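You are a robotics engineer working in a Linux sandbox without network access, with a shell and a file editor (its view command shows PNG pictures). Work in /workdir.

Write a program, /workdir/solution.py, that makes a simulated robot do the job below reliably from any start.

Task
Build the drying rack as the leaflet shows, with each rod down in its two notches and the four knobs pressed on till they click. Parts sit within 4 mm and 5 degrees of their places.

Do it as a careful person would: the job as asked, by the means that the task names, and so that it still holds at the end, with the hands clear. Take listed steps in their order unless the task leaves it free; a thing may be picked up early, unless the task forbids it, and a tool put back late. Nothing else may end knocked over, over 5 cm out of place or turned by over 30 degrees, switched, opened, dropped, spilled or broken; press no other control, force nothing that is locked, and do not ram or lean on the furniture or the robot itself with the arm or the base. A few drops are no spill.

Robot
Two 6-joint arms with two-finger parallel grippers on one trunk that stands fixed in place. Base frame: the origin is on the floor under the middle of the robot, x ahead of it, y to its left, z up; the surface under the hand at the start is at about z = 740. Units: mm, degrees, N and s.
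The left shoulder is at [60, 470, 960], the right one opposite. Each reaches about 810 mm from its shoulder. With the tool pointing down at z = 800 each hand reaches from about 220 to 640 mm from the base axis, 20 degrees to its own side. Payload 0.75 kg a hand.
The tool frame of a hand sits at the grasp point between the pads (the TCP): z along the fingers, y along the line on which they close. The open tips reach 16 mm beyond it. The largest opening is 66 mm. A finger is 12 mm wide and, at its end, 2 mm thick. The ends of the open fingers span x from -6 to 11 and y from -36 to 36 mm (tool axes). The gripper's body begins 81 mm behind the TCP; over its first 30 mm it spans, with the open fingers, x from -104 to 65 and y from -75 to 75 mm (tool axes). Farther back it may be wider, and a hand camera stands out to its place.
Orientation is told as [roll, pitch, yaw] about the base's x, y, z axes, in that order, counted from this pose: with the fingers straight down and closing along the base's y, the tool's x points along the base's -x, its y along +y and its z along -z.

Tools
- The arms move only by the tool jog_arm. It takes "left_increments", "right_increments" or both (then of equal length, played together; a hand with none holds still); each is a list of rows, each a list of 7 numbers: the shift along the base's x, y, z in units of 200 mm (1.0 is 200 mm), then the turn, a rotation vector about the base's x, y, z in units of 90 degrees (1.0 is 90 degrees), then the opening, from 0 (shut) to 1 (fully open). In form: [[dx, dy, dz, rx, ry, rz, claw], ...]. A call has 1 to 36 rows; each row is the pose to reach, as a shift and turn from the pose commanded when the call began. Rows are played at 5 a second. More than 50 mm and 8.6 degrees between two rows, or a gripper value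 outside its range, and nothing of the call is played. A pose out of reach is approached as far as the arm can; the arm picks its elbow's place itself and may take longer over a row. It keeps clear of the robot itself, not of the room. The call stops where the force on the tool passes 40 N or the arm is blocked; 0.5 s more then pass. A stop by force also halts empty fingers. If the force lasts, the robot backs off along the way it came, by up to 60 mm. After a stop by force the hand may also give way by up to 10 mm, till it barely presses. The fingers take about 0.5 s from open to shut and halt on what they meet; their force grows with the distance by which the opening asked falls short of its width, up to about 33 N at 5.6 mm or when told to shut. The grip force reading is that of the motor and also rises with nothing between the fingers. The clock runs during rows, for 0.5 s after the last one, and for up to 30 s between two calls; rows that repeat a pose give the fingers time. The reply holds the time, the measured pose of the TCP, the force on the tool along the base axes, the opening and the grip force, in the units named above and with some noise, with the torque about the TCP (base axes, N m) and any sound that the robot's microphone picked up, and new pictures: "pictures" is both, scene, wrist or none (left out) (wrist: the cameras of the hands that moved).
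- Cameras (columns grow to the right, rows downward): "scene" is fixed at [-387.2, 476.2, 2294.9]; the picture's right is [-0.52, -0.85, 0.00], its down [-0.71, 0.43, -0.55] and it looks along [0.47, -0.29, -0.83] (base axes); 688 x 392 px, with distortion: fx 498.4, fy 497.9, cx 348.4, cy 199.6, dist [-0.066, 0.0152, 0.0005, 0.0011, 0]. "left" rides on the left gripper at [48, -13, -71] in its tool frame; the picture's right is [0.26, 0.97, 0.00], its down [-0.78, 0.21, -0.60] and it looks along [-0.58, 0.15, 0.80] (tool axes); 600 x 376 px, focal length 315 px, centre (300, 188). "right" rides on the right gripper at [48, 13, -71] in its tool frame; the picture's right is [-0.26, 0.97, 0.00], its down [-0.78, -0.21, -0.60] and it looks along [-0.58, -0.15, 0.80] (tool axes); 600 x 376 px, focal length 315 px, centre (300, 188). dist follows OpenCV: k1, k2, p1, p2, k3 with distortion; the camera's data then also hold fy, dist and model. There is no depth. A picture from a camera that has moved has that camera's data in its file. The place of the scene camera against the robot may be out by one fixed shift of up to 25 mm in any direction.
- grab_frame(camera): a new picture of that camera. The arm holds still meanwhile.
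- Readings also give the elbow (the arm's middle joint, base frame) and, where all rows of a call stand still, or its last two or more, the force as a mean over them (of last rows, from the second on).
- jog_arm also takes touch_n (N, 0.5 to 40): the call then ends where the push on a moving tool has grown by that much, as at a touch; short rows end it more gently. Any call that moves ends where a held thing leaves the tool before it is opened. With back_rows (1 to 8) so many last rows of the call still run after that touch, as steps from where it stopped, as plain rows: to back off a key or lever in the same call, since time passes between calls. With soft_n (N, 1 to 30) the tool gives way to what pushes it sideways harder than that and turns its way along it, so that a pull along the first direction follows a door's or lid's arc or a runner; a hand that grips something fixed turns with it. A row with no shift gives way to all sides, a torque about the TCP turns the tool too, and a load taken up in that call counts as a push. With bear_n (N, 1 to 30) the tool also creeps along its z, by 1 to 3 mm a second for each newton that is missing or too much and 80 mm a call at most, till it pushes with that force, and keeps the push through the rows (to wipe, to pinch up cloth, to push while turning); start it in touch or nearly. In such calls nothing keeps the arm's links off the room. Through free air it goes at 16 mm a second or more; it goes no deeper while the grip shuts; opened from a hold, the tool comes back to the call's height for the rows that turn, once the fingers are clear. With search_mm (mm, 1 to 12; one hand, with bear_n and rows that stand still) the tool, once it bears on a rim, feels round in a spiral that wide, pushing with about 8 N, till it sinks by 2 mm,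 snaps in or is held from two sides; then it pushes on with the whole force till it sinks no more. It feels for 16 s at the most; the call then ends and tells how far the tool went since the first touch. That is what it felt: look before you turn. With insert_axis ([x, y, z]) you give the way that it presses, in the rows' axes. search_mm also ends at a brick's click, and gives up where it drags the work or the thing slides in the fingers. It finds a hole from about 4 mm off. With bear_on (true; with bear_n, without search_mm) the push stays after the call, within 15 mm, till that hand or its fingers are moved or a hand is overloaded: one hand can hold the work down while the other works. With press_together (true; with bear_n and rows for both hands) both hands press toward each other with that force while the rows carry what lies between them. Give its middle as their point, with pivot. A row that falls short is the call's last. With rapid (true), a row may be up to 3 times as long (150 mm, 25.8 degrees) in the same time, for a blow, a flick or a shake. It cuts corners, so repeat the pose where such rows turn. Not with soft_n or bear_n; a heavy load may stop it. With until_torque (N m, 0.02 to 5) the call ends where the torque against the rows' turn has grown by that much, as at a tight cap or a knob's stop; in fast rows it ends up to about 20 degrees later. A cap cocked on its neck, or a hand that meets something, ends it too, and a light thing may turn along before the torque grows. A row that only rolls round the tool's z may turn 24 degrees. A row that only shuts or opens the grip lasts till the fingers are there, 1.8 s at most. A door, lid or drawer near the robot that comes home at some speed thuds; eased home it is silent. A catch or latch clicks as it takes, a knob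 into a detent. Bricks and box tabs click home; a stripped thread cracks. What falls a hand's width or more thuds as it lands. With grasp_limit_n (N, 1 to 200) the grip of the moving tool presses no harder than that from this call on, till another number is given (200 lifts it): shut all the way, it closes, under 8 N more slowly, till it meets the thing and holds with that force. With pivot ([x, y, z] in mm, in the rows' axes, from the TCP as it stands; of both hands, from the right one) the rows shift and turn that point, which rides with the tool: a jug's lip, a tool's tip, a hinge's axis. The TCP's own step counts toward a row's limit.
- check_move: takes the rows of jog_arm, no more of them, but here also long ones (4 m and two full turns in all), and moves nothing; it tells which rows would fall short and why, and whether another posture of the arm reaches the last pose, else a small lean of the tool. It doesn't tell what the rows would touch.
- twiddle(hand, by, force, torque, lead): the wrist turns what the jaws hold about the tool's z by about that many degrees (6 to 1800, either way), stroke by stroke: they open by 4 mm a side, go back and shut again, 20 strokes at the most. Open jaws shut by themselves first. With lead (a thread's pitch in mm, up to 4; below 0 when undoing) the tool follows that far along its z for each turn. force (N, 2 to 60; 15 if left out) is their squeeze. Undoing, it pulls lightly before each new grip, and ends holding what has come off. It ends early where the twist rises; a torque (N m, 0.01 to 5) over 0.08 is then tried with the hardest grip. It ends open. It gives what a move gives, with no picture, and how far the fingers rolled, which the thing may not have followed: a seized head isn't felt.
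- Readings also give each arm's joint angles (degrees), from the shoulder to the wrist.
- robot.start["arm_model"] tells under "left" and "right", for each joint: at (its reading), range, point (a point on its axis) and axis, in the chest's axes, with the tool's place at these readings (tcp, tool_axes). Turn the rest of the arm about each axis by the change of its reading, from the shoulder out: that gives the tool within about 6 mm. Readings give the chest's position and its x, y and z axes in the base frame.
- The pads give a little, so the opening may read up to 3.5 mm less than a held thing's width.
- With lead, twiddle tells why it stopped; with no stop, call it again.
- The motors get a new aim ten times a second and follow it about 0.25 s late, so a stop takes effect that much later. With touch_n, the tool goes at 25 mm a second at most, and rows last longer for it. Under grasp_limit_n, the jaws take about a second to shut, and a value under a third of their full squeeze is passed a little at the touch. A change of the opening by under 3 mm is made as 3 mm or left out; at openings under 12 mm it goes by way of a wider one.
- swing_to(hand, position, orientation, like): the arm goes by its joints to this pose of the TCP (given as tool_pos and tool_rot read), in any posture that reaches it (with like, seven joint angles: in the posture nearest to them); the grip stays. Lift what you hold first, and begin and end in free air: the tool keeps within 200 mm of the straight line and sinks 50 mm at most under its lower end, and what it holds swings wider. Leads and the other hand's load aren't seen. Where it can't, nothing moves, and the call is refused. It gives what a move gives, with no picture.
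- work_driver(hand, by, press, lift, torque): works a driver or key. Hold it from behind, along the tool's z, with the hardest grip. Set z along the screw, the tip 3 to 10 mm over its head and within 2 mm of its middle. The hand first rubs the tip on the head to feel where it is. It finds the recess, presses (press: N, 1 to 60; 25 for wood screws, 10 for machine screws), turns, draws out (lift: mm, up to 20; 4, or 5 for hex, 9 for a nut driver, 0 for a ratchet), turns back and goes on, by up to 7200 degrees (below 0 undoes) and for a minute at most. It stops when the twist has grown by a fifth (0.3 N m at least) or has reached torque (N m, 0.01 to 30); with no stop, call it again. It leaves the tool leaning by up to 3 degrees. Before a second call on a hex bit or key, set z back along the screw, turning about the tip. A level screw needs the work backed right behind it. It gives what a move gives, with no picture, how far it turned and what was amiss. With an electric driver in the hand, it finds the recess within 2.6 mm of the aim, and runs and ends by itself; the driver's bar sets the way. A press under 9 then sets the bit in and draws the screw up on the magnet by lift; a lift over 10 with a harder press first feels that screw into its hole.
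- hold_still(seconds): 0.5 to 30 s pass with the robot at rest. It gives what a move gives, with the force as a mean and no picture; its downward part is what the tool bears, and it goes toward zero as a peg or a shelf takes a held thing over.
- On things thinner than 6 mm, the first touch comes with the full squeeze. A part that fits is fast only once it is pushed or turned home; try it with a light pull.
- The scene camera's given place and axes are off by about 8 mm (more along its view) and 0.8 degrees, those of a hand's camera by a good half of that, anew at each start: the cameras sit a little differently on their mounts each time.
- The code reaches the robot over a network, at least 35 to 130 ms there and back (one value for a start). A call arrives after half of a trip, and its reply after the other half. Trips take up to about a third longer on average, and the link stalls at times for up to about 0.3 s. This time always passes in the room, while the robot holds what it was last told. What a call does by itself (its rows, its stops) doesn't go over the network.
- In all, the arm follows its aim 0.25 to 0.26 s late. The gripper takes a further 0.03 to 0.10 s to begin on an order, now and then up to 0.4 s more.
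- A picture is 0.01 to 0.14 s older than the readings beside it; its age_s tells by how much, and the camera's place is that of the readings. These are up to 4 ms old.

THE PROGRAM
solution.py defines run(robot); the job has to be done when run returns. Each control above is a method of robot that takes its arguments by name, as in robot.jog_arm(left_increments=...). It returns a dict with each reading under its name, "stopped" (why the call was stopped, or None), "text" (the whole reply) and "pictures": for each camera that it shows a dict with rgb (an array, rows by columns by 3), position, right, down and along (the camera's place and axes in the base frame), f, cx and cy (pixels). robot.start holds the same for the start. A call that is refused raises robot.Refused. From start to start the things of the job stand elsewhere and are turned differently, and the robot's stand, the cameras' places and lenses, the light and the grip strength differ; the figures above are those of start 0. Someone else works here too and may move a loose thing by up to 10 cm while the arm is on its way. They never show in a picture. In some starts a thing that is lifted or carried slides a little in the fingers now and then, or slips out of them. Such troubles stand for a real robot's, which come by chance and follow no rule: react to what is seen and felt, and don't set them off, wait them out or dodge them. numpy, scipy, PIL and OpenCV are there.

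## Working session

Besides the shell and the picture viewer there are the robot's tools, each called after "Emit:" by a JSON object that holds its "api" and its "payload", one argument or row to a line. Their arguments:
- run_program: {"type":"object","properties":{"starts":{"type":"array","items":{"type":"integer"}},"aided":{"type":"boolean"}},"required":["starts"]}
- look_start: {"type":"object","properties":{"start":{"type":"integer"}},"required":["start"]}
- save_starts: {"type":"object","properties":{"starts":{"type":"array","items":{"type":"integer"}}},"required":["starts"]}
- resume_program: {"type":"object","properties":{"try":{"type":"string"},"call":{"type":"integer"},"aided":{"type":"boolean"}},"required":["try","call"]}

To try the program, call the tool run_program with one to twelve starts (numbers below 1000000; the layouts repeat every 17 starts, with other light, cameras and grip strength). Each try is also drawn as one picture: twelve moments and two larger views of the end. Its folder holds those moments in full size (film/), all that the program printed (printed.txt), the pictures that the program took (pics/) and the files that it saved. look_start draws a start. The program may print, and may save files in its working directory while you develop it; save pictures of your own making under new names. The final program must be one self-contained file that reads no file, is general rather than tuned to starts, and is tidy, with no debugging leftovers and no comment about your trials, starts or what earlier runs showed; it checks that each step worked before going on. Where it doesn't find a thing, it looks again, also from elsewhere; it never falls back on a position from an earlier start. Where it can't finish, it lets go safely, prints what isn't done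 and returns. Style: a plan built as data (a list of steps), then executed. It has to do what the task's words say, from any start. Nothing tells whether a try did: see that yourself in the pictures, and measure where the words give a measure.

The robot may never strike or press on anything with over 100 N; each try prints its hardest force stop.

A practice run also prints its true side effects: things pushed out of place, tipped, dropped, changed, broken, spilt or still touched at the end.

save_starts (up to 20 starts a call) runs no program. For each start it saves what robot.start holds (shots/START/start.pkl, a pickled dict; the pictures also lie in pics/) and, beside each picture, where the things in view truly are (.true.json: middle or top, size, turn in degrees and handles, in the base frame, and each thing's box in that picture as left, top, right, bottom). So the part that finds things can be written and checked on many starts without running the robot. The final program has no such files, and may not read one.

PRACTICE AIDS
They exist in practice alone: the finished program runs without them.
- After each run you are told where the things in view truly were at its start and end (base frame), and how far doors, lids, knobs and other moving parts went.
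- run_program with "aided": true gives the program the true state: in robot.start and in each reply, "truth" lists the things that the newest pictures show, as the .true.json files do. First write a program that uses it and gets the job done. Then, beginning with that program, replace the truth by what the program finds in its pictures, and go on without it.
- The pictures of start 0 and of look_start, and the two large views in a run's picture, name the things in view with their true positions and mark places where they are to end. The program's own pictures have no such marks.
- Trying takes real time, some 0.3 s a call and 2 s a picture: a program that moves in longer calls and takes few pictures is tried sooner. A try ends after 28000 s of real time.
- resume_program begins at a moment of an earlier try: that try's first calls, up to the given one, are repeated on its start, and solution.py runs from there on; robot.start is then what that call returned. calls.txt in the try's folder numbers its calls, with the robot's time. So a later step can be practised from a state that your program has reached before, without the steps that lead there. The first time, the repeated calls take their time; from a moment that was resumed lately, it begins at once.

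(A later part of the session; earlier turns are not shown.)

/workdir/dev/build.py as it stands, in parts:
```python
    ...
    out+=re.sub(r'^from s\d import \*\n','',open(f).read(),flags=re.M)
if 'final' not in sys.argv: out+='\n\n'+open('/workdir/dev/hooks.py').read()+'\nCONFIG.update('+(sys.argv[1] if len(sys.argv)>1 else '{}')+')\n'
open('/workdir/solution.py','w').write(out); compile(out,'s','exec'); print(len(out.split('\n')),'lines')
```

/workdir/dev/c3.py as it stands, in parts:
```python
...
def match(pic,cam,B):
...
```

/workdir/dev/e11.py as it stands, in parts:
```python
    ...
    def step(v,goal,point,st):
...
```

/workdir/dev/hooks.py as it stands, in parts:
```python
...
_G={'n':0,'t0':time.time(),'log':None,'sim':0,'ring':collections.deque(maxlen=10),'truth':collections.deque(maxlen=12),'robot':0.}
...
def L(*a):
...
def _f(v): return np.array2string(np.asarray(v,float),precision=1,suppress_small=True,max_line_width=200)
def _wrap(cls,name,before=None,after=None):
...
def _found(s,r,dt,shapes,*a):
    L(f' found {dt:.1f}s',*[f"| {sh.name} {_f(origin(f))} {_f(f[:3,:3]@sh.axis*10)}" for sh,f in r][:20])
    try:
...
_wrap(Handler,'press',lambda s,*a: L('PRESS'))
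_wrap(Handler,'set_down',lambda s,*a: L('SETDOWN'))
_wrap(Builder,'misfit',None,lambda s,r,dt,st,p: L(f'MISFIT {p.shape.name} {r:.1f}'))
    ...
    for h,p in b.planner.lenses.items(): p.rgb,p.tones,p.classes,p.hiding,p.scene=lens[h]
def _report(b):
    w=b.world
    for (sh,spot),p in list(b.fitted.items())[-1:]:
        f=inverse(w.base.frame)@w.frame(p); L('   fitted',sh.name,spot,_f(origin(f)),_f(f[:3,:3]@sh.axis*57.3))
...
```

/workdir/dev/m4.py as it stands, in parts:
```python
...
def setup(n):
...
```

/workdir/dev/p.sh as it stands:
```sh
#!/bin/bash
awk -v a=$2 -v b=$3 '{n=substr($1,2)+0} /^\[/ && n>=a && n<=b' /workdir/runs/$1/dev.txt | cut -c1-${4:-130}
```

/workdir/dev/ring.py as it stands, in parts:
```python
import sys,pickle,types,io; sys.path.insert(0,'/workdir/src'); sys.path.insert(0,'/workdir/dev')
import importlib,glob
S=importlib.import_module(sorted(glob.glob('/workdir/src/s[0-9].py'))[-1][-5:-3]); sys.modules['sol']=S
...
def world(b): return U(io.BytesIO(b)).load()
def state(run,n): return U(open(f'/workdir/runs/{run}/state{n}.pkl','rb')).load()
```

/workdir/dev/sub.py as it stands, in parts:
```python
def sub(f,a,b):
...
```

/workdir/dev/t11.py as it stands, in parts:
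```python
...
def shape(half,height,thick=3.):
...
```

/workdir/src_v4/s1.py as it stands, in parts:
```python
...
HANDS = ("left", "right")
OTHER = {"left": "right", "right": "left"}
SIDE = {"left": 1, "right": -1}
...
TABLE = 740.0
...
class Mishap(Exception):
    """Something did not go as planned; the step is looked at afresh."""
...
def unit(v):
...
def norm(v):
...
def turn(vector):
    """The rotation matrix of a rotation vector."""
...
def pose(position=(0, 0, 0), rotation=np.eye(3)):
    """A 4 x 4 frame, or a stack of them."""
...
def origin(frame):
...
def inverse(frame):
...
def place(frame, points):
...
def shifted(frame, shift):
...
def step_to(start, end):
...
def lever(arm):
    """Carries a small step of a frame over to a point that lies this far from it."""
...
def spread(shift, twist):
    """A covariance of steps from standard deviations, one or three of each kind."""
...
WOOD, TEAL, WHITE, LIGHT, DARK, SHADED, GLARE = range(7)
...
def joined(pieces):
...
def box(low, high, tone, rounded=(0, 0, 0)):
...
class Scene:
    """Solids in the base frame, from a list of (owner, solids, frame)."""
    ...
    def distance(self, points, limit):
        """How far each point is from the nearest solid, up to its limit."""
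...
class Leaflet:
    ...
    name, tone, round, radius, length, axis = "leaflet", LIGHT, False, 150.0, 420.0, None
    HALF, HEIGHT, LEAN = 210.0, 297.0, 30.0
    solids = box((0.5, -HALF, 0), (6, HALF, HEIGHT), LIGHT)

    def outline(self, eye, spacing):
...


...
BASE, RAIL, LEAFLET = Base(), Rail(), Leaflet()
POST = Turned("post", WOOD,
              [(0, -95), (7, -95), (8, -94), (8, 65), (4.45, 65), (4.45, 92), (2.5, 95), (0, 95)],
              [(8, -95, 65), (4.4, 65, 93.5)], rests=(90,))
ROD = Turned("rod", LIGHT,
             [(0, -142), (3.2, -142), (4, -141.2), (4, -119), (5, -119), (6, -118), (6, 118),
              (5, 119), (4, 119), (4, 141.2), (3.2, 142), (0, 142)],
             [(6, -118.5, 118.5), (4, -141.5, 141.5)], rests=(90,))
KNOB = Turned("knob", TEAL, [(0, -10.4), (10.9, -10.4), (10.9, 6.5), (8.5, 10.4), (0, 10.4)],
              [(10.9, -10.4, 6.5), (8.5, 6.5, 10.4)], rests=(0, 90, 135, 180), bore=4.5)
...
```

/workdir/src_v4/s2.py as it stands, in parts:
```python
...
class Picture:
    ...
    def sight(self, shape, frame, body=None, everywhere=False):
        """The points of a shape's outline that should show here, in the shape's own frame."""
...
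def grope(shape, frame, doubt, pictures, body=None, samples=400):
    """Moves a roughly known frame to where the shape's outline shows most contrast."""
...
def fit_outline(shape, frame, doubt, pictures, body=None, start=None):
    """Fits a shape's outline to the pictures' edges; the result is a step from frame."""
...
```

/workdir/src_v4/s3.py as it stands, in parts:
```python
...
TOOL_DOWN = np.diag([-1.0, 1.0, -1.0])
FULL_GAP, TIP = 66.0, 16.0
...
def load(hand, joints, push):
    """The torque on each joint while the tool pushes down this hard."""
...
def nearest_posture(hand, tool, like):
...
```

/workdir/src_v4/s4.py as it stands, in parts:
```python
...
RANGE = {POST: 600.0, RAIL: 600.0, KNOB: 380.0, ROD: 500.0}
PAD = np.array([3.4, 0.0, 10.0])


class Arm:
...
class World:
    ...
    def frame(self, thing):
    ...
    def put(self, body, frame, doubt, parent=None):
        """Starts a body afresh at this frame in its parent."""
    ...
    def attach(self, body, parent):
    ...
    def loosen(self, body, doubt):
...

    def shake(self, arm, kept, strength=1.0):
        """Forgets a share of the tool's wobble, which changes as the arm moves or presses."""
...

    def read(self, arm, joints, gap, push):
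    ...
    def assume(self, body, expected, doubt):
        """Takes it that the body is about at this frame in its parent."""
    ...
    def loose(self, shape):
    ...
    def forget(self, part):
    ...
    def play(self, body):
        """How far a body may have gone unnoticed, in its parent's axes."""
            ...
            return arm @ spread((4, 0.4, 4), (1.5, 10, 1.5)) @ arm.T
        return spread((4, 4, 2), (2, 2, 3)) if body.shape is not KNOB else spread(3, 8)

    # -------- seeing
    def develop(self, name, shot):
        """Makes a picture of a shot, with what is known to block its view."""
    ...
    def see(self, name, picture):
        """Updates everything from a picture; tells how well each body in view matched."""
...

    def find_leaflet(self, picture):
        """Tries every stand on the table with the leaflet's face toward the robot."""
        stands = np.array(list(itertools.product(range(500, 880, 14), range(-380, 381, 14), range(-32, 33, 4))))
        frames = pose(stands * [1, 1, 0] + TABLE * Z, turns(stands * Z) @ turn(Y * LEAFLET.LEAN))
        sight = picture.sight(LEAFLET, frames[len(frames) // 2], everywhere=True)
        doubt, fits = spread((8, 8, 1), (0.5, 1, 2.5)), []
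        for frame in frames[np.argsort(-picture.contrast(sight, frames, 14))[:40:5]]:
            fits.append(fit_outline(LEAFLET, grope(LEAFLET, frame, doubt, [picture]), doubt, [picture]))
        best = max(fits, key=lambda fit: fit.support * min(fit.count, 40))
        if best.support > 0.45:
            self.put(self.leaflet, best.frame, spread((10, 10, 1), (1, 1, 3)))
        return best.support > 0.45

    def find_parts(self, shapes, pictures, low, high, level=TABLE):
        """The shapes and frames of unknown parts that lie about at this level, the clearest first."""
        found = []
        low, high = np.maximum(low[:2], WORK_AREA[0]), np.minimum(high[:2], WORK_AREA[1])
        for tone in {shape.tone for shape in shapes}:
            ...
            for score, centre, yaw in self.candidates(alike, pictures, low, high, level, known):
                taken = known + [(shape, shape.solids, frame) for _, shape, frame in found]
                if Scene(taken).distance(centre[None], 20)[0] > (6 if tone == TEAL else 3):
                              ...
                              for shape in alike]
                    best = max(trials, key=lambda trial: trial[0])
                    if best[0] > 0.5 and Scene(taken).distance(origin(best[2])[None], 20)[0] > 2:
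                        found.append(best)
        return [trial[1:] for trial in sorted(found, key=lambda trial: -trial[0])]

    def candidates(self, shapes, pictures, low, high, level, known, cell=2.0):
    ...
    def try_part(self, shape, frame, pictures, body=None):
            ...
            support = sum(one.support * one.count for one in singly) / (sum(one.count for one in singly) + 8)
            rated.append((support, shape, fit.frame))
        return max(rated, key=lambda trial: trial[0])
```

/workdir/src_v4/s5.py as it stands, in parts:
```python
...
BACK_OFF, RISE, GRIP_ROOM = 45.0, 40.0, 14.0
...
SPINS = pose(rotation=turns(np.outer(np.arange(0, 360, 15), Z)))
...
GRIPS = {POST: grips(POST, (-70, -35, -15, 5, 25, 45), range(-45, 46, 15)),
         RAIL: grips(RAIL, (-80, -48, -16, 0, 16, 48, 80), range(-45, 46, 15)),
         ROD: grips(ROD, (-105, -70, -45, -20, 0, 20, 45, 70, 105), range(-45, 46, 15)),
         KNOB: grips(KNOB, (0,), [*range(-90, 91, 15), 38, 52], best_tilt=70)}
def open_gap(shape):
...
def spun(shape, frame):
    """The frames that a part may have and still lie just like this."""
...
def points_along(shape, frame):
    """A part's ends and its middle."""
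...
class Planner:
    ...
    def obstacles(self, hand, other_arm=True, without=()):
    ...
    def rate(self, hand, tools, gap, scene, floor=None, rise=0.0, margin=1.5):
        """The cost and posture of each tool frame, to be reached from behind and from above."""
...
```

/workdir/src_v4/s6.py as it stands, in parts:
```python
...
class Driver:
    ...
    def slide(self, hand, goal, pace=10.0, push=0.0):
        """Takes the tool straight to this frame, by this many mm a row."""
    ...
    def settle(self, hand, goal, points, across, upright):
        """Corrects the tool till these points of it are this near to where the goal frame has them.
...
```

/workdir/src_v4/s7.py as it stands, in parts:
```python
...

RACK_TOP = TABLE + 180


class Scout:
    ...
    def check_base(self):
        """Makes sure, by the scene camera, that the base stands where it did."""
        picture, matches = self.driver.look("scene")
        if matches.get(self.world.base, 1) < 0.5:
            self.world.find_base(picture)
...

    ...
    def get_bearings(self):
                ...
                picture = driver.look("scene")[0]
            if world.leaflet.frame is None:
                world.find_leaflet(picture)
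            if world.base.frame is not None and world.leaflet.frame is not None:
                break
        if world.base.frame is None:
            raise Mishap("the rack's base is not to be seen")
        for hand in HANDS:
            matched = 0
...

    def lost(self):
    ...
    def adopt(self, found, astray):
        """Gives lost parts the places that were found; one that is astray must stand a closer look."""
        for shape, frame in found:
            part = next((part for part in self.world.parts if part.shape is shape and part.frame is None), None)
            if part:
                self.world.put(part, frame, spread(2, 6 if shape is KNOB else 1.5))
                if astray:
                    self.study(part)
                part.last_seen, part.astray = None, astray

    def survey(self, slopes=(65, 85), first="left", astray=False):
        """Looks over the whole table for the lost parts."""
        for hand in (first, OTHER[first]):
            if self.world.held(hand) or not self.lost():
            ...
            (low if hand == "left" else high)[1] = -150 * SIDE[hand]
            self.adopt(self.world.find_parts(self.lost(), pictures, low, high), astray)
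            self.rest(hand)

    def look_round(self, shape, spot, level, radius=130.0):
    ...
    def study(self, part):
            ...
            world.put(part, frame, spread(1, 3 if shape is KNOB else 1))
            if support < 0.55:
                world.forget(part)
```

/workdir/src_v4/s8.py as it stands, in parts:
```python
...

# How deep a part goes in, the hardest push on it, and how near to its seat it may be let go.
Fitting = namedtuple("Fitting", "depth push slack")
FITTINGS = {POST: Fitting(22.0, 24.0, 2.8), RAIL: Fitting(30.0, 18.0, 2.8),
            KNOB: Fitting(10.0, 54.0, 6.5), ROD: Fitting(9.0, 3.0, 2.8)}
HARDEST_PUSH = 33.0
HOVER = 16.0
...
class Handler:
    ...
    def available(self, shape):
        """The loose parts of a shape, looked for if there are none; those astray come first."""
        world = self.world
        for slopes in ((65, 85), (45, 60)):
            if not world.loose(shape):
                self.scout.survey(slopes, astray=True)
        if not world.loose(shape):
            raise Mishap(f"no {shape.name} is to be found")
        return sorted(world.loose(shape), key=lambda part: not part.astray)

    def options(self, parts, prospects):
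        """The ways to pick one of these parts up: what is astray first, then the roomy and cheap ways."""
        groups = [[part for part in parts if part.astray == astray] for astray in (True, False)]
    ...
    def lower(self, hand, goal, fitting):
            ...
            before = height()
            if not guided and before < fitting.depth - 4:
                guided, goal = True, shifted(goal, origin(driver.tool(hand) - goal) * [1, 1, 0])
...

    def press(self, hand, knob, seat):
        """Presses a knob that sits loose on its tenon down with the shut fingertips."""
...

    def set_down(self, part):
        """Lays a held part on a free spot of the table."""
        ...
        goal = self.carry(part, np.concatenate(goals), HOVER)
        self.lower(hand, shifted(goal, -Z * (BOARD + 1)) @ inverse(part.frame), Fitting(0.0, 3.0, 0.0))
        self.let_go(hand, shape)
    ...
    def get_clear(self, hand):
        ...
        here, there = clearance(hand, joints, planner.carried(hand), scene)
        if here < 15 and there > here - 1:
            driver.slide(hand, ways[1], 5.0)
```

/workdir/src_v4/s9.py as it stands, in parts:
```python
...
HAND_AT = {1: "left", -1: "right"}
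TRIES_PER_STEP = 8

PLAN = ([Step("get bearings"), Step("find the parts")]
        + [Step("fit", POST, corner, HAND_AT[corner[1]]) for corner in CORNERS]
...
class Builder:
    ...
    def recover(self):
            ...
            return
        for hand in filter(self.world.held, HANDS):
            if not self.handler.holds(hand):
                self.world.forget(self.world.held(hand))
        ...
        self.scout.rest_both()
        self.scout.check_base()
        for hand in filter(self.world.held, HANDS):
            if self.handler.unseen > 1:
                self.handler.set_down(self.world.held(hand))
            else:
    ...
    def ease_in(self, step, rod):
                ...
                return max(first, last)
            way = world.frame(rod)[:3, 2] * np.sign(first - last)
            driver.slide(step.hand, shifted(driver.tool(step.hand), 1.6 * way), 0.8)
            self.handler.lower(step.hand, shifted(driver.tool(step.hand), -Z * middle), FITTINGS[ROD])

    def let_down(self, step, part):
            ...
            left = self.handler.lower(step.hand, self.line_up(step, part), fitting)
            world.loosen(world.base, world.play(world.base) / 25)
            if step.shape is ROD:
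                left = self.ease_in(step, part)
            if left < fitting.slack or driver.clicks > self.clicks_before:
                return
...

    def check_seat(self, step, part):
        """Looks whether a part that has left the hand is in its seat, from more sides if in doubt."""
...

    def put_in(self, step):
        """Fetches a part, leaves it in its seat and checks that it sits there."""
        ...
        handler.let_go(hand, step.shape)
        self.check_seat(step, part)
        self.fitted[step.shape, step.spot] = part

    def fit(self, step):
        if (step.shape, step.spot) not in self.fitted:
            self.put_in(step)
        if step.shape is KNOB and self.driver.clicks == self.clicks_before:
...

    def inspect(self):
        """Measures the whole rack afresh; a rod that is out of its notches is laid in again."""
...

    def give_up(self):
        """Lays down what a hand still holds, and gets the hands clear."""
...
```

```bash
cd /workdir; cat dev/sub.py; cat > /tmp/e1.py <<'E'
import sys; sys.path.insert(0,'/workdir/dev')
from sub import sub
sub('src/s1.py','''    HALF, HEIGHT, LEAN = 210.0, 297.0, 30.0
    solids = box((0.5, -HALF, 0), (6, HALF, HEIGHT), LIGHT)
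''','''    HALF, HEIGHT, LEAN = 213.0, 304.0, 30.0
    solids = joined([box((0.5, 3 - HALF, 3), (1, HALF - 3, HEIGHT - 3), LIGHT),
                     box((1, -HALF, 0), (130, HALF, HEIGHT), DARK)])
    surroundings = box((-25, -HALF - 25, -25), (250, HALF + 25, HEIGHT), DARK)
''')
sub('src/s4.py','''    def find_leaflet(self, picture):
        """Tries every stand on the table with the leaflet's face toward the robot."""
''','''    def find_leaflet(self, picture, least):
        """Tries every stand with the leaflet's face toward the robot; takes a match that is this good."""
''')
sub('src/s4.py','''        best = max(fits, key=lambda fit: fit.support * min(fit.count, 40))
        if best.support > 0.45:
            self.put(self.leaflet, best.frame, spread((10, 10, 1), (1, 1, 3)))
        return best.support > 0.45
''','''        best = max(fits, key=lambda fit: fit.support * min(fit.count, 40))
        if best.support * min(best.count / 35, 1) > least:
            self.put(self.leaflet, best.frame, spread((10, 10, 1), (1, 1, 3)))
''')
sub('src/s4.py','''fits.append(fit_outline(LEAFLET, grope(LEAFLET, frame, doubt, [picture]), doubt, [picture]))''',
'''frame = grope(LEAFLET, frame, doubt, [picture], self.leaflet)
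            fits.append(fit_outline(LEAFLET, frame, doubt, [picture], self.leaflet))''')
sub('src/s4.py','''sight = picture.sight(LEAFLET, frames[len(frames) // 2], everywhere=True)
        doubt, fits = spread((8, 8, 1), (0.5, 1, 2.5)), []''','''sight = picture.sight(LEAFLET, frames[len(frames) // 2], self.leaflet, everywhere=True)
        doubt, fits = spread((8, 8, 4), (0.5, 1, 2.5)), []''')
sub('src/s4.py','''        """The shapes and frames of unknown parts that lie about at this level, the clearest first."""
        found = []
''','''        """The matches of unknown parts that lie about at this level, the best first."""
        found, barred = [], []
        if self.leaflet.frame is not None:
            barred = [(LEAFLET, LEAFLET.surroundings, self.leaflet.frame)]
''')
sub('src/s4.py','''                taken = known + [(shape, shape.solids, frame) for _, shape, frame in found]''',
'''                taken = known + barred + [(shape, shape.solids, frame) for _, shape, frame in found]''')
sub('src/s4.py','''                    best = max(trials, key=lambda trial: trial[0])
                    if best[0] > 0.5 and Scene(taken).distance(origin(best[2])[None], 20)[0] > 2:
                        found.append(best)
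        return [trial[1:] for trial in sorted(found, key=lambda trial: -trial[0])]
''','''                    best = max(trials, key=lambda trial: trial.support)
                    if best.support > 0.5 and Scene(taken).distance(origin(best.frame)[None], 20)[0] > 2:
                        found.append(best)
        return sorted(found, key=lambda match: -match.support)
''')
sub('src/s4.py','''            rated.append((support, shape, fit.frame))
        return max(rated, key=lambda trial: trial[0])''','''            rated.append(Match(support, shape, fit.frame))
        return max(rated, key=lambda match: match.support)''')
sub('src/s4.py','''PAD = np.array([3.4, 0.0, 10.0])
''','''PAD = np.array([3.4, 0.0, 10.0])
Match = namedtuple("Match", "support shape frame")
''')
sub('src/s4.py','''    def shake(self, arm,''','''    def sway(self, side, degrees):
        """Allows that one side of the rack has leant about this far in the play of its sockets."""
        standing = [part for part in self.parts
                    if part.parent is self.base and part.shape is not ROD and side * part.frame[1, 3] > 0]
        for way in (X * degrees / 2, Y * degrees):
            rates = np.zeros(len(self.doubt))
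            for part in standing:
                rates[part.slot] = np.r_[np.radians(way) * (part.frame[2, 3] - BASE.TOP),
                                         np.cross(Z, way) * part.shape.round]
            self.doubt += np.outer(rates, rates)

    def shake(self, arm,''')
E
python3 /tmp/e1.py; cat > dev/t12.py <<'E'
import sys,glob,re,json,time; sys.path.insert(0,'/workdir/dev')
from ring import *
from PIL import Image
# leaflet search in the scene picture taken at the end of get_bearings, against the final estimate
for run in sys.argv[1:]:
    ns=sorted(int(re.findall(r'state(\d+)',f)[0]) for f in glob.glob(f'/workdir/runs/{run}/state*.pkl'))
    ref=state(run,ns[-1]).world.leaflet.frame; out=[]
    for n in ns[1:3]:
        w=state(run,n).world; fs=[f for f in sorted(glob.glob(f'/workdir/runs/{run}/pics/*_scene.json')) if int(f.split('/')[-1].split('_')[0])<=n+1]
        f=max(fs,key=lambda f:int(f.split('/')[-1].split('_')[0])); shot=json.load(open(f)); shot['rgb']=np.array(Image.open(f[:-4]+'png').convert('RGB'))
        p=w.develop('scene',shot); w.leaflet.frame=None; t=time.time(); w.find_leaflet(p,0.45); dt=time.time()-t
        if w.leaflet.frame is None: out.append('NONE'); continue
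        p=w.develop('scene',shot); m=w.see('scene',p)
        out.append(f"{np.round(S.step_to(ref,w.leaflet.frame))[[0,1,2,5]]} sup {m.get(w.leaflet,-1):.2f} {dt:.1f}s")
    print(run,*out)
E
timeout 550 python3 dev/t12.py $(ls runs | grep "018_\|017_")
```

```text
def sub(f,a,b):
    f='/workdir/'+f; s=open(f).read(); assert s.count(a)==1,(f,a,s.count(a)); open(f,'w').write(s.replace(a,b))
017_start0 [ 0.  0. -4.  0.] sup 1.00 0.7s [ 1. -0. -4.  0.] sup 1.00 0.6s
017_start1 [ 1. -2. -7.  1.] sup 1.00 0.6s [ 1. -2. -7.  1.] sup 1.00 0.6s
017_start11 [ 4.  3. -5. -1.] sup 1.00 0.5s [ 4.  3. -5. -0.] sup 1.00 0.5s
017_start13 [-21. -14.  -2.  -1.] sup 1.00 0.6s [-21. -13.  -2.  -1.] sup 1.00 0.6s
017_start15 [ 2.  5. -4.  0.] sup 1.00 0.5s [ 2.  5. -4.  0.] sup 1.00 0.6s
017_start4 [ 2.  4. -7.  0.] sup 1.00 0.5s [ 6.  6. -9. -0.] sup -1.00 0.5s
017_start5 [ 2. -4. -7.  0.] sup 1.00 0.5s [ 2. -4. -7.  0.] sup 1.00 0.5s
017_start8 [ 1.  3. -4. -1.] sup 1.00 0.6s [ 2.  4. -6. -1.] sup 1.00 0.5s
018_start100 [ 3.  3. -3. -0.] sup 1.00 0.5s [ 3.  3. -3. -0.] sup 1.00 0.5s
018_start101 [-0. -1. -2.  0.] sup 1.00 0.6s [-0. -1. -2.  1.] sup 1.00 0.5s
018_start104 [ 3. -9. -9.  0.] sup 1.00 0.4s [ 2. -9. -9.  0.] sup 1.00 0.5s
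018_start106 [ 1.  3. -6. -0.] sup 1.00 0.6s [ 2.  3. -6. -0.] sup 1.00 0.5s
018_start108 [ 3. -6. -5. -0.] sup 1.00 0.5s [ 2. -6. -6. -0.] sup 1.00 0.6s
018_start109 [ 2. -3. -3.  0.] sup 1.00 0.6s [ 1. -3. -3.  0.] sup 0.98 0.6s
018_start111 [ 4. -4. -6.  0.] sup 1.00 0.6s [ 4. -4. -6.  0.] sup 1.00 0.6s
018_start112 [ 4. -7. -8. -0.] sup 1.00 0.6s [ 4. -8. -9. -0.] sup 0.98 0.5s
018_start114 [ 1. -3. -3.  0.] sup -1.00 0.5s [ 2. -3. -3.  0.] sup -1.00 0.5s
018_start116 [-15.  61.   4.  -2.] sup 1.00 0.4s [-16.  62.   5.  -2.] sup 1.00 0.4s
```

```bash
cd /workdir; cat > /tmp/e2.py <<'E'
import sys; sys.path.insert(0,'/workdir/dev')
from sub import sub
sub('src/s7.py','''        """Makes sure, by the scene camera, that the base stands where it did."""
        picture, matches = self.driver.look("scene")
''','''        """Makes sure, by the scene camera, that the base and the leaflet stand where they did."""
        picture, matches = self.driver.look("scene")
        if self.world.leaflet.frame is None or matches.get(self.world.leaflet, 1) < 0.6:
            self.world.find_leaflet(picture, 0.8)
''')
sub('src/s7.py','''            if world.leaflet.frame is None:
                world.find_leaflet(picture)
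            if world.base.frame is not None and world.leaflet.frame is not None:
                break
        if world.base.frame is None:
            raise Mishap("the rack's base is not to be seen")
''','''            if world.base.frame is not None and world.find_leaflet(picture, 0.8 if waist >= 0 else 0.45):
                break
        if world.base.frame is None:
            raise Mishap("the rack's base is not to be seen")
''')
sub('src/s4.py','''        if best.support * min(best.count / 35, 1) > least:
            self.put(self.leaflet, best.frame, spread((10, 10, 1), (1, 1, 3)))
''','''        if best.support * min(best.count / 35, 1) < least:
            return False
        self.put(self.leaflet, best.frame, spread((10, 10, 4), (1, 1, 3)))
        return True
''')
sub('src/s7.py','''        for shape, frame in found:
            part = next((part for part in self.world.parts if part.shape is shape and part.frame is None), None)
            if part:
                self.world.put(part, frame, spread(2, 6 if shape is KNOB else 1.5))
                if astray:
                    self.study(part)
                part.last_seen, part.astray = None, astray
''','''        world = self.world
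        for _, shape, frame in found:
            part = next((part for part in world.parts if part.shape is shape and part.frame is None), None)
            if part and all(norm(origin(frame - other.frame)) > shape.radius for other in world.loose(shape)):
                world.put(part, frame, spread(2, 6 if shape is KNOB else 1.5))
                part.astray = astray
                if astray:
                    self.study(part)
                part.last_seen = None
''')
sub('src/s7.py','''        """Looks over the whole table for the lost parts."""
        for hand in (first, OTHER[first]):''','''        """Looks over the whole table for the lost parts; weak matches are taken up last."""
        weak = []
        for hand in (first, OTHER[first]):''')
sub('src/s7.py','''            self.adopt(self.world.find_parts(self.lost(), pictures, low, high), astray)
            self.rest(hand)
''','''            found = self.world.find_parts(self.lost(), pictures, low, high)
            self.adopt([match for match in found if match.support > CLEAR_MATCH], astray)
            weak += [match for match in found if match.support <= CLEAR_MATCH]
            self.rest(hand)
        self.adopt(sorted(weak, key=lambda match: -match.support), True)
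''')
sub('src/s7.py','''RACK_TOP = TABLE + 180
''','''RACK_TOP = TABLE + 180
CLEAR_MATCH = 0.62
''')
sub('src/s7.py','''            if support < 0.55:
                world.forget(part)''','''            if support < 0.55:
                world.forget(part)
        elif part.astray:
            world.forget(part)''')
sub('dev/hooks.py','''*[f"| {sh.name} {_f(origin(f))} {_f(f[:3,:3]@sh.axis*10)}" for sh,f in r][:20])''','''*[f"| {sh.name} {su:.2f} {_f(origin(f))} {_f(f[:3,:3]@sh.axis*10)}" for su,sh,f in r][:20])''')

sub('src/s8.py','''# How deep a part goes in, the hardest push on it, and how near to its seat it may be let go.
Fitting = namedtuple("Fitting", "depth push slack")
FITTINGS = {POST: Fitting(22.0, 24.0, 2.8), RAIL: Fitting(30.0, 18.0, 2.8),
            KNOB: Fitting(10.0, 54.0, 6.5), ROD: Fitting(9.0, 3.0, 2.8)}
''','''# How deep a part goes in, over how much of that its seat guides it, the hardest push on it,
# and how near to its seat it may be let go.
Fitting = namedtuple("Fitting", "depth guide push slack")
FITTINGS = {POST: Fitting(22.0, 18.0, 24.0, 2.8), RAIL: Fitting(30.0, 26.0, 18.0, 2.8),
            KNOB: Fitting(10.0, 6.0, 54.0, 6.5), ROD: Fitting(9.0, 0.0, 0.0, 2.8)}
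ON_TABLE = Fitting(0.0, 0.0, 3.0, 0.0)
''')
sub('src/s8.py','before < fitting.depth - 4:','before < fitting.guide:')
sub('src/s8.py','Fitting(0.0, 3.0, 0.0))','ON_TABLE)')
sub('src/s8.py','''        if here < 15 and there > here - 1:''','''        if (part or here < 15) and there > min(here, 15) - 1:''')
a=open('/workdir/src/s8.py').read(); i=a.index('    def press(self'); j=a.index('    def set_down(')
new='''    def hover(self, hand, knob, tools, costs, gap):
        """Brings a hand over the best of these tool frames at a fitted knob; gives that one."""
        scene = Scene(self.planner.obstacles(hand, other_arm=False, without=[knob]))
        reach_costs, joints = self.planner.rate(hand, tools, gap, scene, rise=RISE)
        best = np.argmin(reach_costs + costs)
        if not np.isfinite(reach_costs[best]):
            raise Mishap("the knob is out of reach")
        tool = inverse(self.world.base.frame) @ tools[best]
        self.driver.set_gap(hand, max(gap, open_gap(KNOB)))
        self.scout.reach(hand, nearest_posture(hand, shifted(tools[best], Z * RISE), joints[best]))
        self.scout.look(hand)
        return self.world.base.frame @ tool

    def press(self, hand, knob, seat):
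        """Presses a knob that sits loose on its tenon down with the shut fingertips."""
        driver = self.driver
        leans = np.array([pose(Z * KNOB.length / 2, turn(Y * lean) @ TOOL_DOWN) for lean in range(-45, 46, 15)])
        tools = (spun(KNOB, seat)[:, None] @ leans @ pose((-3.4, 0, -TIP))).reshape(-1, 4, 4)
        goal = self.hover(hand, knob, tools, 6 * tools[:, 2, 2], 0.0)
        driver.set_gap(hand, 0)
        over = shifted(goal, Z * (FITTINGS[KNOB].depth + 4))
        driver.slide(hand, over, 5.0)
        driver.settle(hand, over, [PAD], 1.5, 2.0)
        self.lower(hand, goal, FITTINGS[KNOB])
        driver.slide(hand, shifted(driver.tool(hand), Z * RISE))
        driver.set_gap(hand, open_gap(KNOB))

    def straighten(self, hand, knob, lean):
        """Stands up a post whose knob leans out this far: the fingers shut where the knob belongs."""
        world, driver = self.world, self.driver
        seat, gap = pose(origin(world.frame(knob)) - lean), open_gap(KNOB) + 2 * norm(lean)
        tools = (spun(KNOB, seat)[:, None] @ GRIPS[KNOB].tool).reshape(-1, 4, 4)
        askew = 1 - (tools[:, :3, 1] @ unit(lean)) ** 2
        goal = self.hover(hand, knob, tools, 30 * askew + np.tile(GRIPS[KNOB].cost, len(SPINS)), gap)
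        driver.slide(hand, goal, 6.0)
        driver.settle(hand, goal, [PAD], 0.8, 2.0)
        driver.set_gap(hand, 0)
        across = driver.tool(hand)[:3, 1]
        centred = shifted(world.frame(knob), across * (across @ origin(driver.tool(hand) - world.frame(knob))))
        world.sway(SIDE[hand], 2.0)
        world.assume(knob, inverse(world.base.frame) @ centred, spread(1.0, 30))
        driver.set_gap(hand, gap)
        driver.slide(hand, shifted(driver.tool(hand), Z * RISE), 8.0)
        self.scout.look(hand)

'''
open('/workdir/src/s8.py','w').write(a[:i]+new+a[j:])

sub('src/s9.py','''            way = world.frame(rod)[:3, 2] * np.sign(first - last)
            driver.slide(step.hand, shifted(driver.tool(step.hand), 1.6 * way), 0.8)
            self.handler.lower(step.hand, shifted(driver.tool(step.hand), -Z * middle), FITTINGS[ROD])
''','''            aside = shifted(driver.tool(step.hand), 2.0 * world.frame(rod)[:3, 2] * np.sign(first - last))
            driver.slide(step.hand, shifted(aside, 0.5 * Z), 0.8)
            self.handler.lower(step.hand, shifted(aside, -Z * middle), FITTINGS[ROD])
''')
E
python3 /tmp/e2.py
```

```text
(no output)
```

```bash
cd /workdir; dev/p.sh 018_start106 821 872 220 | grep "look\|MIS" | sed 's/rod[0-9]*:[0-9.]* *//g; s/lea-1:[0-9.]* //' | cut -c1-150 | head -24; python3 - <<'E'
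import sys; sys.path.insert(0,'/workdir/dev')
from ring import *
for n in (821,837,854,935):
    b=state('018_start106',n); w=b.world
    for c in S.CORNERS[:2]:
        p=b.fitted[S.POST,c]; print(n,c,np.round(S.points_along(S.POST,p.frame)-S.BASE.SOCKETS[c],1).tolist(), np.round(S.origin(b.fitted[S.KNOB,c].frame)-S.BASE.SOCKETS[c],1))
E
```

```text
[823 1921s]   look left pos1:0.85 rai5:0.91 kno7:1.00 kno9:1.00 
[825 1926s]   look left bas-2:0.95 pos0:0.90 pos2:0.93 rai4:0.91 rai5:0.91 kno7:0.96 kno9:1.00 
[827 1929s]   look left bas-2:0.87 pos0:0.96 pos3:1.00 rai4:0.86 rai5:0.90 kno7:1.00 kno9:1.00 
[831 1936s]   look right rai4:0.90 rai5:0.95 kno6:1.00 kno8:0.95 
[833 1942s]   look right bas-2:1.00 pos1:0.90 rai4:0.94 rai5:0.91 kno6:0.82 kno8:1.00 
[836 1949s]   look right bas-2:0.99 pos1:0.90 pos3:0.98 rai4:0.93 kno6:1.00 kno8:1.00 
[837 1954s] MISFIT post 4.1
[837 1954s] MISHAP the post at (1, -1) is out of its place
[838 1955s]   look scene bas-2:0.92 lea-1:1.00
[840 1959s]   look left pos1:0.89 rai5:0.90 kno7:1.00 kno9:1.00 
[842 1964s]   look left bas-2:0.97 pos0:0.90 pos2:0.95 rai4:0.88 rai5:0.90 kno7:0.96 kno9:1.00 
[844 1967s]   look left bas-2:0.91 pos0:0.93 pos3:1.00 rai4:0.82 rai5:0.90 kno7:1.00 kno9:1.00 
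[847 1974s]   look right bas-2:0.92 pos3:0.96 rai4:0.88 rai5:0.98 kno6:0.93 kno8:1.00 
[850 1981s]   look right bas-2:0.99 pos1:0.90 rai4:0.95 rai5:0.91 kno6:0.87 kno8:1.00 
[853 1988s]   look right bas-2:0.98 pos1:0.94 pos3:1.00 rai4:0.94 kno6:1.00 
[854 1992s] MISFIT post 4.1
[854 1992s] MISHAP the post at (1, -1) is out of its place
[855 1993s]   look scene bas-2:0.92 lea-1:1.00
[857 1997s]   look left pos1:0.80 rai5:0.88 kno7:0.97 kno9:1.00 
[859 2002s]   look left bas-2:0.98 pos0:0.92 pos2:0.94 rai4:0.84 rai5:0.89 kno7:0.98 kno9:0.96 
[861 2006s]   look left bas-2:0.92 pos0:0.91 pos3:1.00 rai4:0.87 rai5:0.89 kno7:1.00 kno9:1.00 
[864 2013s]   look right bas-2:0.93 pos3:0.93 rai4:0.85 rai5:1.00 kno6:0.95 kno8:1.00 
[867 2020s]   look right bas-2:1.00 pos1:0.92 rai4:0.93 rai5:0.91 kno6:0.90 kno8:1.00 
[870 2028s]   look right bas-2:0.98 pos1:0.95 pos3:1.00 rai4:0.94 kno6:1.00 kno8:1.00 
821 (1, -1) [[-0.4, 0.1, 14.2], [0.3, -1.0, 109.2], [1.0, -2.2, 204.2]] [  0.2  -0.9 208. ]
821 (-1, -1) [[0.1, -0.0, 18.0], [0.0, -0.0, 113.0], [0.0, -0.1, 208.0]] [  0.1  -0.9 207.5]
837 (1, -1) [[-0.1, -0.4, 14.2], [0.1, -0.7, 109.2], [0.3, -1.1, 204.2]] [  0.3  -1.3 208.3]
837 (-1, -1) [[-0.1, 0.0, 18.0], [-0.1, -0.1, 113.0], [-0.1, -0.1, 208.0]] [  0.1  -1.3 207.9]
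854 (1, -1) [[-0.0, -0.4, 14.2], [0.1, -0.7, 109.2], [0.1, -1.0, 204.2]] [  0.   -1.3 208.6]
854 (-1, -1) [[-0.0, -0.7, 18.0], [-0.0, -0.9, 113.0], [-0.0, -1.1, 208.0]] [  0.1  -1.3 208.2]
935 (1, -1) [[-0.0, -0.4, 9.7], [-0.0, -0.7, 104.7], [-0.0, -1.1, 199.7]] [  0.2  -1.1 208.5]
935 (-1, -1) [[0.0, -0.6, 18.0], [-0.0, -0.6, 113.0], [-0.1, -0.7, 208.0]] [  0.1  -1.1 208.3]
```

```bash
cd /workdir; dev/p.sh 018_start114 730 754 220 | grep "look\|MIS\|fitted" | sed 's/pos[0-9]*:[0-9.]* *//g; s/kno[0-9]*:[0-9.]* *//g; s/lea-1:[0-9.]* //' | cut -c1-130 | grep -v "MISFIT [pk]"
```

```text
[730 1722s]   look right bas-2:0.93 rod10:1.00 rod11:1.00 rod12:0.78 rod13:0.96
[732 1725s] MISHAP the left arm was stopped: forced drop
[735 1728s]   look left 
[736 1729s]   look right bas-2:0.93 rai5:0.77 rod10:0.99 rod11:1.00 rod12:0.98 rod13:1.00 rod14:1.00
[736 1729s] MISFIT rod 1.7
[738 1733s]    fitted rod -64.0 [-64.8   0.1 192.6] [-0.2 57.3  0.4]
[741 1737s]   look left bas-2:0.99 rai4:0.84 rai5:0.83 rod10:1.00 rod11:0.86 rod12:0.99 rod13:0.65 rod14:0.80
[743 1742s]   look left rai4:0.82 rod10:0.98 rod12:0.82 rod13:0.71
[745 1745s]   look left bas-2:0.96 rai4:0.86 rai5:0.78 rod10:0.99 rod11:0.97 rod12:0.98 rod13:0.79 rod14:0.96
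[749 1752s]   look right rai4:0.93 rai5:0.83 rod10:0.97 rod11:0.97 rod12:0.98 rod13:0.98 rod14:0.88
[751 1756s]   look right rai4:0.87 rai5:0.83 rod10:0.97 rod11:0.98 rod12:0.97 rod13:0.98 rod14:0.90
[753 1759s]   look right bas-2:0.95 rai4:0.83 rai5:0.85 rod10:1.00 rod11:1.00 rod12:1.00 rod13:0.98 rod14:0.87
[754 1762s] MISFIT rail 1.2
[754 1762s] MISFIT rail 1.1
[754 1762s] MISFIT rod 0.8
[754 1762s] MISFIT rod 1.1
[754 1762s] MISFIT rod 1.1
[754 1762s] MISFIT rod 0.5
[754 1762s] MISFIT rod 7.7
[754 1762s] MISHAP the rod at -64.0 is out of its place
```

```bash
cd /workdir; cat > /tmp/e3.py <<'E'
import sys; sys.path.insert(0,'/workdir/dev')
from sub import sub
sub('src/s4.py','''        return spread((4, 4, 2), (2, 2, 3)) if body.shape is not KNOB else spread(3, 8)
''','''        if body.shape is POST and body.parent is self.base:
            arm = lever(Z * POST.length / 2)
            return arm @ spread((0.3, 0.3, 0.01), (2, 2, 3)) @ arm.T
        return spread((4, 4, 2), (2, 2, 3)) if body.shape is not KNOB else spread(3, 8)
''')
sub('src/s4.py','''    def sway(self, side, degrees):
        """Allows that one side of the rack has leant about this far in the play of its sockets."""
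        standing = [part for part in self.parts
                    if part.parent is self.base and part.shape is not ROD and side * part.frame[1, 3] > 0]
        for way in (X * degrees / 2, Y * degrees):
            rates = np.zeros(len(self.doubt))
            for part in standing:
                rates[part.slot] = np.r_[np.radians(way) * (part.frame[2, 3] - BASE.TOP),
                                         np.cross(Z, way) * part.shape.round]
            self.doubt += np.outer(rates, rates)
''','''    def sway(self, degrees, sides=(-1, 1)):
        """Allows that the rack's sides have leant about this far in the play of their sockets."""
        for side, way in itertools.product(sides, (X * degrees / 2, Y * degrees)):
            rates = np.zeros(len(self.doubt))
            for part in self.parts:
                if part.parent is self.base and part.shape is not ROD and side * part.frame[1, 3] > 0:
                    rates[part.slot] = np.r_[np.radians(way) * (part.frame[2, 3] - BASE.TOP),
                                             np.cross(Z, way) * part.shape.round]
            self.doubt += np.outer(rates, rates)
''')
sub('src/s8.py','world.sway(SIDE[hand], 2.0)','world.sway(2.0, [SIDE[hand]])')
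sub('src/s9.py','''TRIES_PER_STEP = 8
''','''TRIES_PER_STEP = 8
MOST_LEAN, MOST_MISFIT = 1.9, 3.5
''')
sub('src/s9.py','''        for hand in filter(self.world.held, HANDS):
            if not self.handler.holds(hand):''','''        self.world.sway(0.7)
        for hand in filter(self.world.held, HANDS):
            if not self.handler.holds(hand):''')
sub('src/s9.py','''            world.loosen(world.base, world.play(world.base) / 25)
            if step.shape is ROD:
''','''            world.loosen(world.base, world.play(world.base) / 25)
            world.sway(0.4, (-1, 1) if step.shape is ROD else [SIDE[step.hand]])
            if step.shape is ROD:
''')
sub('src/s9.py','''            self.handler.lower(step.hand, shifted(aside, -Z * middle), FITTINGS[ROD])
''','''            self.handler.lower(step.hand, shifted(aside, -Z * middle), FITTINGS[ROD])
            world.sway(0.4)
''')
a=open('/workdir/src/s9.py').read(); i=a.index('    def check_seat('); j=a.index('    def put_in(')
a=a[:i]+'''    def measure(self, step, part, doubt):
        """Measures a part afresh, starting from its seat; tells whether it shows there."""
        world, seat = self.world, self.seat(step)[0]
        world.put(part, inverse(world.base.frame) @ seat, doubt, world.base)
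        supports = []
        for hand in (OTHER[step.hand], step.hand):
            self.scout.rest(OTHER[hand])
            supports += [matches.get(part, 0) for _, matches in self.scout.views(
                hand, points_along(step.shape, seat), (170, 230, 300), (20, 35, 50), 3)]
            if max(supports, default=0) > 0.6:
                return True
        return False

    def check_seat(self, step, part):
        """Looks whether a part that has left the hand is in its seat, from more sides if in doubt."""
        world, limit = self.world, FITTINGS[step.shape].slack + 0.5
        world.put(part, inverse(world.base.frame) @ self.seat(step)[0], spread(1.0, 1.0), world.base)
        watched, own = (self.scout.look(hand)[1].get(part, 0) for hand in (OTHER[step.hand], step.hand))
        plain = watched > 0.6 and max(watched, own) > 0.75 and self.misfit(step, part) < limit - 0.8
        if plain or self.driver.clicks > self.clicks_before:
            return
        if not self.measure(step, part, spread(2.0, 2.0)):
            self.handler.lose(part, "is not in its seat")
        if self.misfit(step, part) > limit:
            world.attach(part, None)
            part.astray = True
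            raise Mishap(f"the {step.shape.name} does not sit right")

    def lean(self, corner):
        """How far the knob at a corner stands to the side of its socket."""
        socket = place(self.world.base.frame, BASE.SOCKETS[corner])
        return (origin(self.world.frame(self.fitted[KNOB, corner])) - socket) * [1, 1, 0]

    def true_up(self):
        """Stands up the posts that have been pushed to lean; tells whether there were any."""
        for count in range(4):
            corner = max(CORNERS, key=lambda corner: norm(self.lean(corner)))
            if norm(self.lean(corner)) < MOST_LEAN:
                return count > 0
            if self.handler.in_hand():
                self.handler.set_down(self.handler.in_hand())
            self.scout.rest(HAND_AT[-corner[1]])
            self.handler.straighten(HAND_AT[corner[1]], self.fitted[KNOB, corner], self.lean(corner))
        return True

'''+a[j:]
i=a.index('    def inspect('); j=a.index('    def give_up(')
a=a[:i]+'''    def look_over(self):
        """Measures the whole rack with both hands; gives how well each part matched at best."""
        world, supports = self.world, Counter()
        world.sway(0.5)
        for part in self.fitted.values():
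            world.loosen(part, world.play(part) / 40)
        for hand in HANDS:
            self.scout.rest(OTHER[hand])
            targets = place(world.base.frame, [(x, y * SIDE[hand], 200) for x in (-90, 0, 90) for y in (0, 130)])
            for _, matches in self.scout.views(hand, targets, (230, 300), (20, 35, 50), 3, 40.0):
                supports |= Counter(matches)
        return supports

    def inspect(self):
        """Checks every part; leaning posts are stood up, and a rod out of its notches is laid in again."""
        world, supports = self.world, self.look_over()
        if self.true_up():
            supports = self.look_over()
        for step in (step for step in PLAN if step.shape):
            part = self.fitted[step.shape, step.spot]
            if supports[part] > 0.6 and self.misfit(step, part) < MOST_MISFIT - 0.5:
                continue
            if not self.measure(step, part, world.play(part) / 4) or self.misfit(step, part) > MOST_MISFIT:
                if step.shape is ROD:
                    self.finished.remove(step)
                    world.forget(self.fitted.pop((ROD, step.spot)))
                raise Mishap(f"the {step.shape.name} at {step.spot} is out of its place")
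        self.scout.rest_both()

'''+a[j:]
open('/workdir/src/s9.py','w').write(a)
sub('src/s9.py','''        self.scout.check_base()
        part = handler.fetch(''','''        self.scout.check_base()
        if step.shape is ROD and self.true_up():
            self.scout.rest_both()
        part = handler.fetch(''')
sub('src/s9.py','''        self.check_seat(step, part)
        self.fitted[step.shape, step.spot] = part
''','''        self.check_seat(step, part)
        if step.shape is POST:
            upright = inverse(self.world.base.frame) @ self.seat(step)[0]
            self.world.assume(part, pose(origin(upright), part.frame[:3, :3]), spread((30, 30, 0.1), 30))
        self.fitted[step.shape, step.spot] = part
''')
sub('dev/hooks.py','''_wrap(Handler,'set_down',''','''_wrap(Handler,'straighten',lambda s,h,k,l: L('STRAIGHTEN',h,_f(l),*_true()),lambda s,r,dt,h,k,l: L('STRAIGHTENED',*_leans(),*_true()))
def _leans():
    b=_G['b']; return ['lean']+[_f(b.lean(c)[:2]) for c in CORNERS if (KNOB,c) in b.fitted]
def _true():
    base=None; out={}
    for n,T in _G['truth']:
        for t in T:
            if 'base' in t['name']: base=pose(t['centre'],turn(Z*(t['yaw']+90)))
    if base is None: return []
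    for n,T in _G['truth']:
        for t in T:
            if 'knob' in t['name'] and t['centre'][2]>930:
                p=place(inverse(base),t['centre'])[:2]; c=tuple(np.sign(p).astype(int)); out[c]=f"{n}:{_f(p-BASE.SOCKETS[c][:2])}"
    return ['TRUE']+[out.get(c,'-') for c in CORNERS]
_wrap(Handler,'set_down',''')
sub('dev/hooks.py','''def _report(b):
    w=b.world
''','''def _report(b):
    w=b.world; L('   ',*_leans(),*_true())
''')
E
python3 /tmp/e3.py; cat dev/m4.py; grep -h "rack base" -m1 -r runs/018_start109/printed.txt | head -2
```

```text
# planning feasibility over the 17 layouts, from the truth
from ring import *
import json,time
b0=state('016_start0',560)
def setup(n):
    b=state('016_start0',560); w=b.world
    st=pickle.load(open(f'/workdir/shots/{n}/start.pkl','rb'))
    for p in w.parts+[w.base,w.leaflet]: p.frame=p.parent=None
    w.cameras['scene'].frame=None
    for a in w.arms.values(): a.joints=S.REST.copy()
    pic=w.develop('scene',st['pictures']['scene']); okb=w.find_base(pic); pic=w.develop('scene',st['pictures']['scene']); okl=w.find_leaflet(pic)
    T=json.load(open(f'/workdir/shots/{n}/pics/000_scene.true.json'))['things']
    for t in T:
        c=np.array(t['centre']); nm=t['name'].split()[-1]
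        if nm=='board': continue
        if nm=='base': w.base.frame=S.pose((*c[:2],740),S.turn(S.Z*(t['yaw']+90))); continue
        sh=SH[nm]; p=next(p for p in w.parts if p.shape is sh and p.frame is None)
        R={'post':S.turn(S.Y*90),'rod':S.turn(S.Y*90),'rail':S.turn(S.Z*90),'knob':S.turn(S.Z*t['yaw'])@S.turn(S.X*t['tilt'])}[nm]
        w.put(p,S.pose(c,R),S.spread(1,1))
    b.fitted={}; return b,okb,okl
if __name__=='__main__':
  for n in map(int,sys.argv[1:]):
    b,okb,okl=setup(n); w=b.world; P=b.planner; out=[]
    for st in S.PLAN:
        if not st.shape: continue
        parts=w.loose(st.shape)
        if not parts: out.append('none'); continue
        seat=b.seat(st)[0]; goals=S.alike(st.shape,seat); pr,direct=P.prospects(st.hand,parts[0],goals)
        opts=[]
        for p in parts:
            for h in S.HANDS:
                c=P.pickups(h,p,1.5).cost+pr[h]+S.norm(S.origin(p.frame)-S.SHOULDER[h])/1000; opts.append((c.min(),c.argmin(),h,p))
        c,g,h,p=min(opts,key=lambda o:o[0]); m=''
        if np.isfinite(c) and not(h==st.hand and direct[g]==pr[h][g]):
            mt=P.meeting(h,p,S.GRIPS[st.shape].tool[g],pr[S.OTHER[h]]); m='h' if mt else 'H!'
        out.append(f'{st.shape.name[:2]}{c:.0f}{m}')
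        w.put(p,S.inverse(w.base.frame)@seat,S.spread(1,1),w.base); b.fitted[st.shape,st.spot]=p
    print(n,okb,okl and S.origin(w.leaflet.frame)[:2].round(),*out,flush=True)
```

```bash
cd /workdir; sed -i 's/w.find_leaflet(pic)/w.find_leaflet(pic,0.45)/' dev/m4.py; cat > dev/m5.py <<'E'
from m4 import *
for n in map(int,sys.argv[1:]):
    b,okb,okl=setup(n); w=b.world; P=b.planner; out=[]
    for st in S.PLAN:
        if not st.shape: continue
        p=next((p for p in w.parts if p.shape is st.shape and p.parent is None)); 
        w.put(p,S.inverse(w.base.frame)@b.seat(st)[0],S.spread(1,1),w.base); b.fitted[st.shape,st.spot]=p
    for c in S.CORNERS:
        knob=b.fitted[S.KNOB,c]; hand=S.HAND_AT[c[1]]; seat=S.pose(S.origin(w.frame(knob)))
        scene=S.Scene(P.obstacles(hand,other_arm=False,without=[knob]))
        tools=(S.spun(S.KNOB,seat)[:,None]@S.GRIPS[S.KNOB].tool).reshape(-1,4,4)
        rc,j=P.rate(hand,tools,S.open_gap(S.KNOB)+8,scene,rise=S.RISE); s=''
        for way in (w.base.frame[:3,1],w.base.frame[:3,0]):
            ask=1-(tools[:,:3,1]@way)**2; cost=rc+30*ask+np.tile(S.GRIPS[S.KNOB].cost,24); k=cost.argmin()
            s+=f'{cost[k]:.0f}/{np.degrees(np.arcsin(np.sqrt(ask[k]))):.0f}/{np.degrees(np.arcsin(-tools[k,2,2])):.0f} '
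        leans=np.array([S.pose(S.Z*S.KNOB.length/2,S.turn(S.Y*l)@S.TOOL_DOWN) for l in range(-45,46,15)])
        tools=(S.spun(S.KNOB,seat)[:,None]@leans@S.pose((-3.4,0,-S.TIP))).reshape(-1,4,4); rc,j=P.rate(hand,tools,0.,scene,rise=S.RISE); k=(rc+6*tools[:,2,2]).argmin()
        out.append(s+f'p{rc[k]:.0f}/{np.degrees(np.arcsin(-tools[k,2,2])):.0f} |')
    print(n,*out,flush=True)
E
cd dev; timeout 550 python3 m5.py $(seq 0 16)
```

```text
0 0/0/75 0/0/75 p0/75 | 0/0/75 0/0/75 p0/90 | 0/0/60 1/0/60 p1/75 | 0/0/75 0/0/90 p0/90 |
1 1/1/45 2/1/30 p1/60 | 0/1/75 0/1/90 p0/90 | 0/1/52 2/1/30 p0/60 | 0/1/75 0/1/90 p0/90 |
2 0/4/60 1/4/52 p0/60 | 0/4/75 1/4/90 p0/90 | 0/4/52 1/4/45 p0/60 | 0/4/75 0/4/75 p0/90 |
3 0/2/60 1/2/60 p0/75 | 0/2/75 0/2/90 p0/90 | 0/2/75 0/2/75 p0/75 | 0/2/75 0/2/75 p0/90 |
4 0/0/75 0/0/75 p0/75 | 0/0/75 0/0/75 p0/90 | 1/0/45 1/0/45 p0/60 | 0/0/75 0/0/75 p0/75 |
5 0/0/75 0/0/75 p0/75 | 0/0/75 0/0/75 p0/90 | 1/0/45 1/0/45 p0/60 | 0/0/75 0/0/75 p0/75 |
6 0/0/75 0/0/90 p0/90 | 0/0/75 0/0/75 p0/90 | 0/0/75 0/0/75 p0/75 | 0/0/75 0/0/75 p0/90 |
7 0/1/75 0/1/90 p0/90 | 0/1/75 0/1/75 p0/90 | 0/1/60 1/1/60 p0/60 | 0/1/75 0/1/75 p0/90 |
8 0/0/60 1/0/60 p0/75 | 0/0/75 0/0/90 p0/90 | 0/0/75 0/0/75 p0/75 | 0/0/75 0/0/75 p0/90 |
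9 0/2/60 1/2/60 p0/75 | 0/2/75 0/2/75 p0/90 | 0/2/75 1/2/75 p0/75 | 0/2/75 0/2/75 p0/90 |
10 0/0/75 0/0/90 p0/90 | 0/0/75 0/0/75 p0/90 | 0/0/75 0/0/75 p0/75 | 0/0/75 0/0/75 p0/90 |
11 0/0/75 1/0/75 p0/75 | 0/0/75 0/0/90 p0/90 | 0/0/75 0/0/75 p0/75 | 0/0/75 0/0/75 p0/90 |
12 0/1/60 1/1/60 p0/75 | 0/1/75 0/1/75 p0/90 | 0/1/75 1/1/75 p0/75 | 0/1/75 0/1/75 p0/90 |
13 0/1/75 0/1/90 p0/90 | 0/1/75 0/1/75 p0/90 | 1/1/38 1/1/45 p1/60 | 0/1/60 0/1/75 p0/75 |
14 0/0/75 0/0/75 p0/75 | 0/0/75 0/0/75 p0/90 | 0/0/52 1/0/52 p0/60 | 0/0/75 0/0/75 p0/90 |
15 0/1/75 1/1/75 p0/75 | 0/1/75 0/1/75 p0/90 | 1/1/38 2/1/38 p0/45 | 0/1/75 0/1/75 p0/75 |
16 0/0/60 1/0/60 p0/75 | 0/0/75 0/0/90 p0/90 | 0/0/75 1/0/75 p0/75 | 0/0/75 0/0/75 p0/90 |
```

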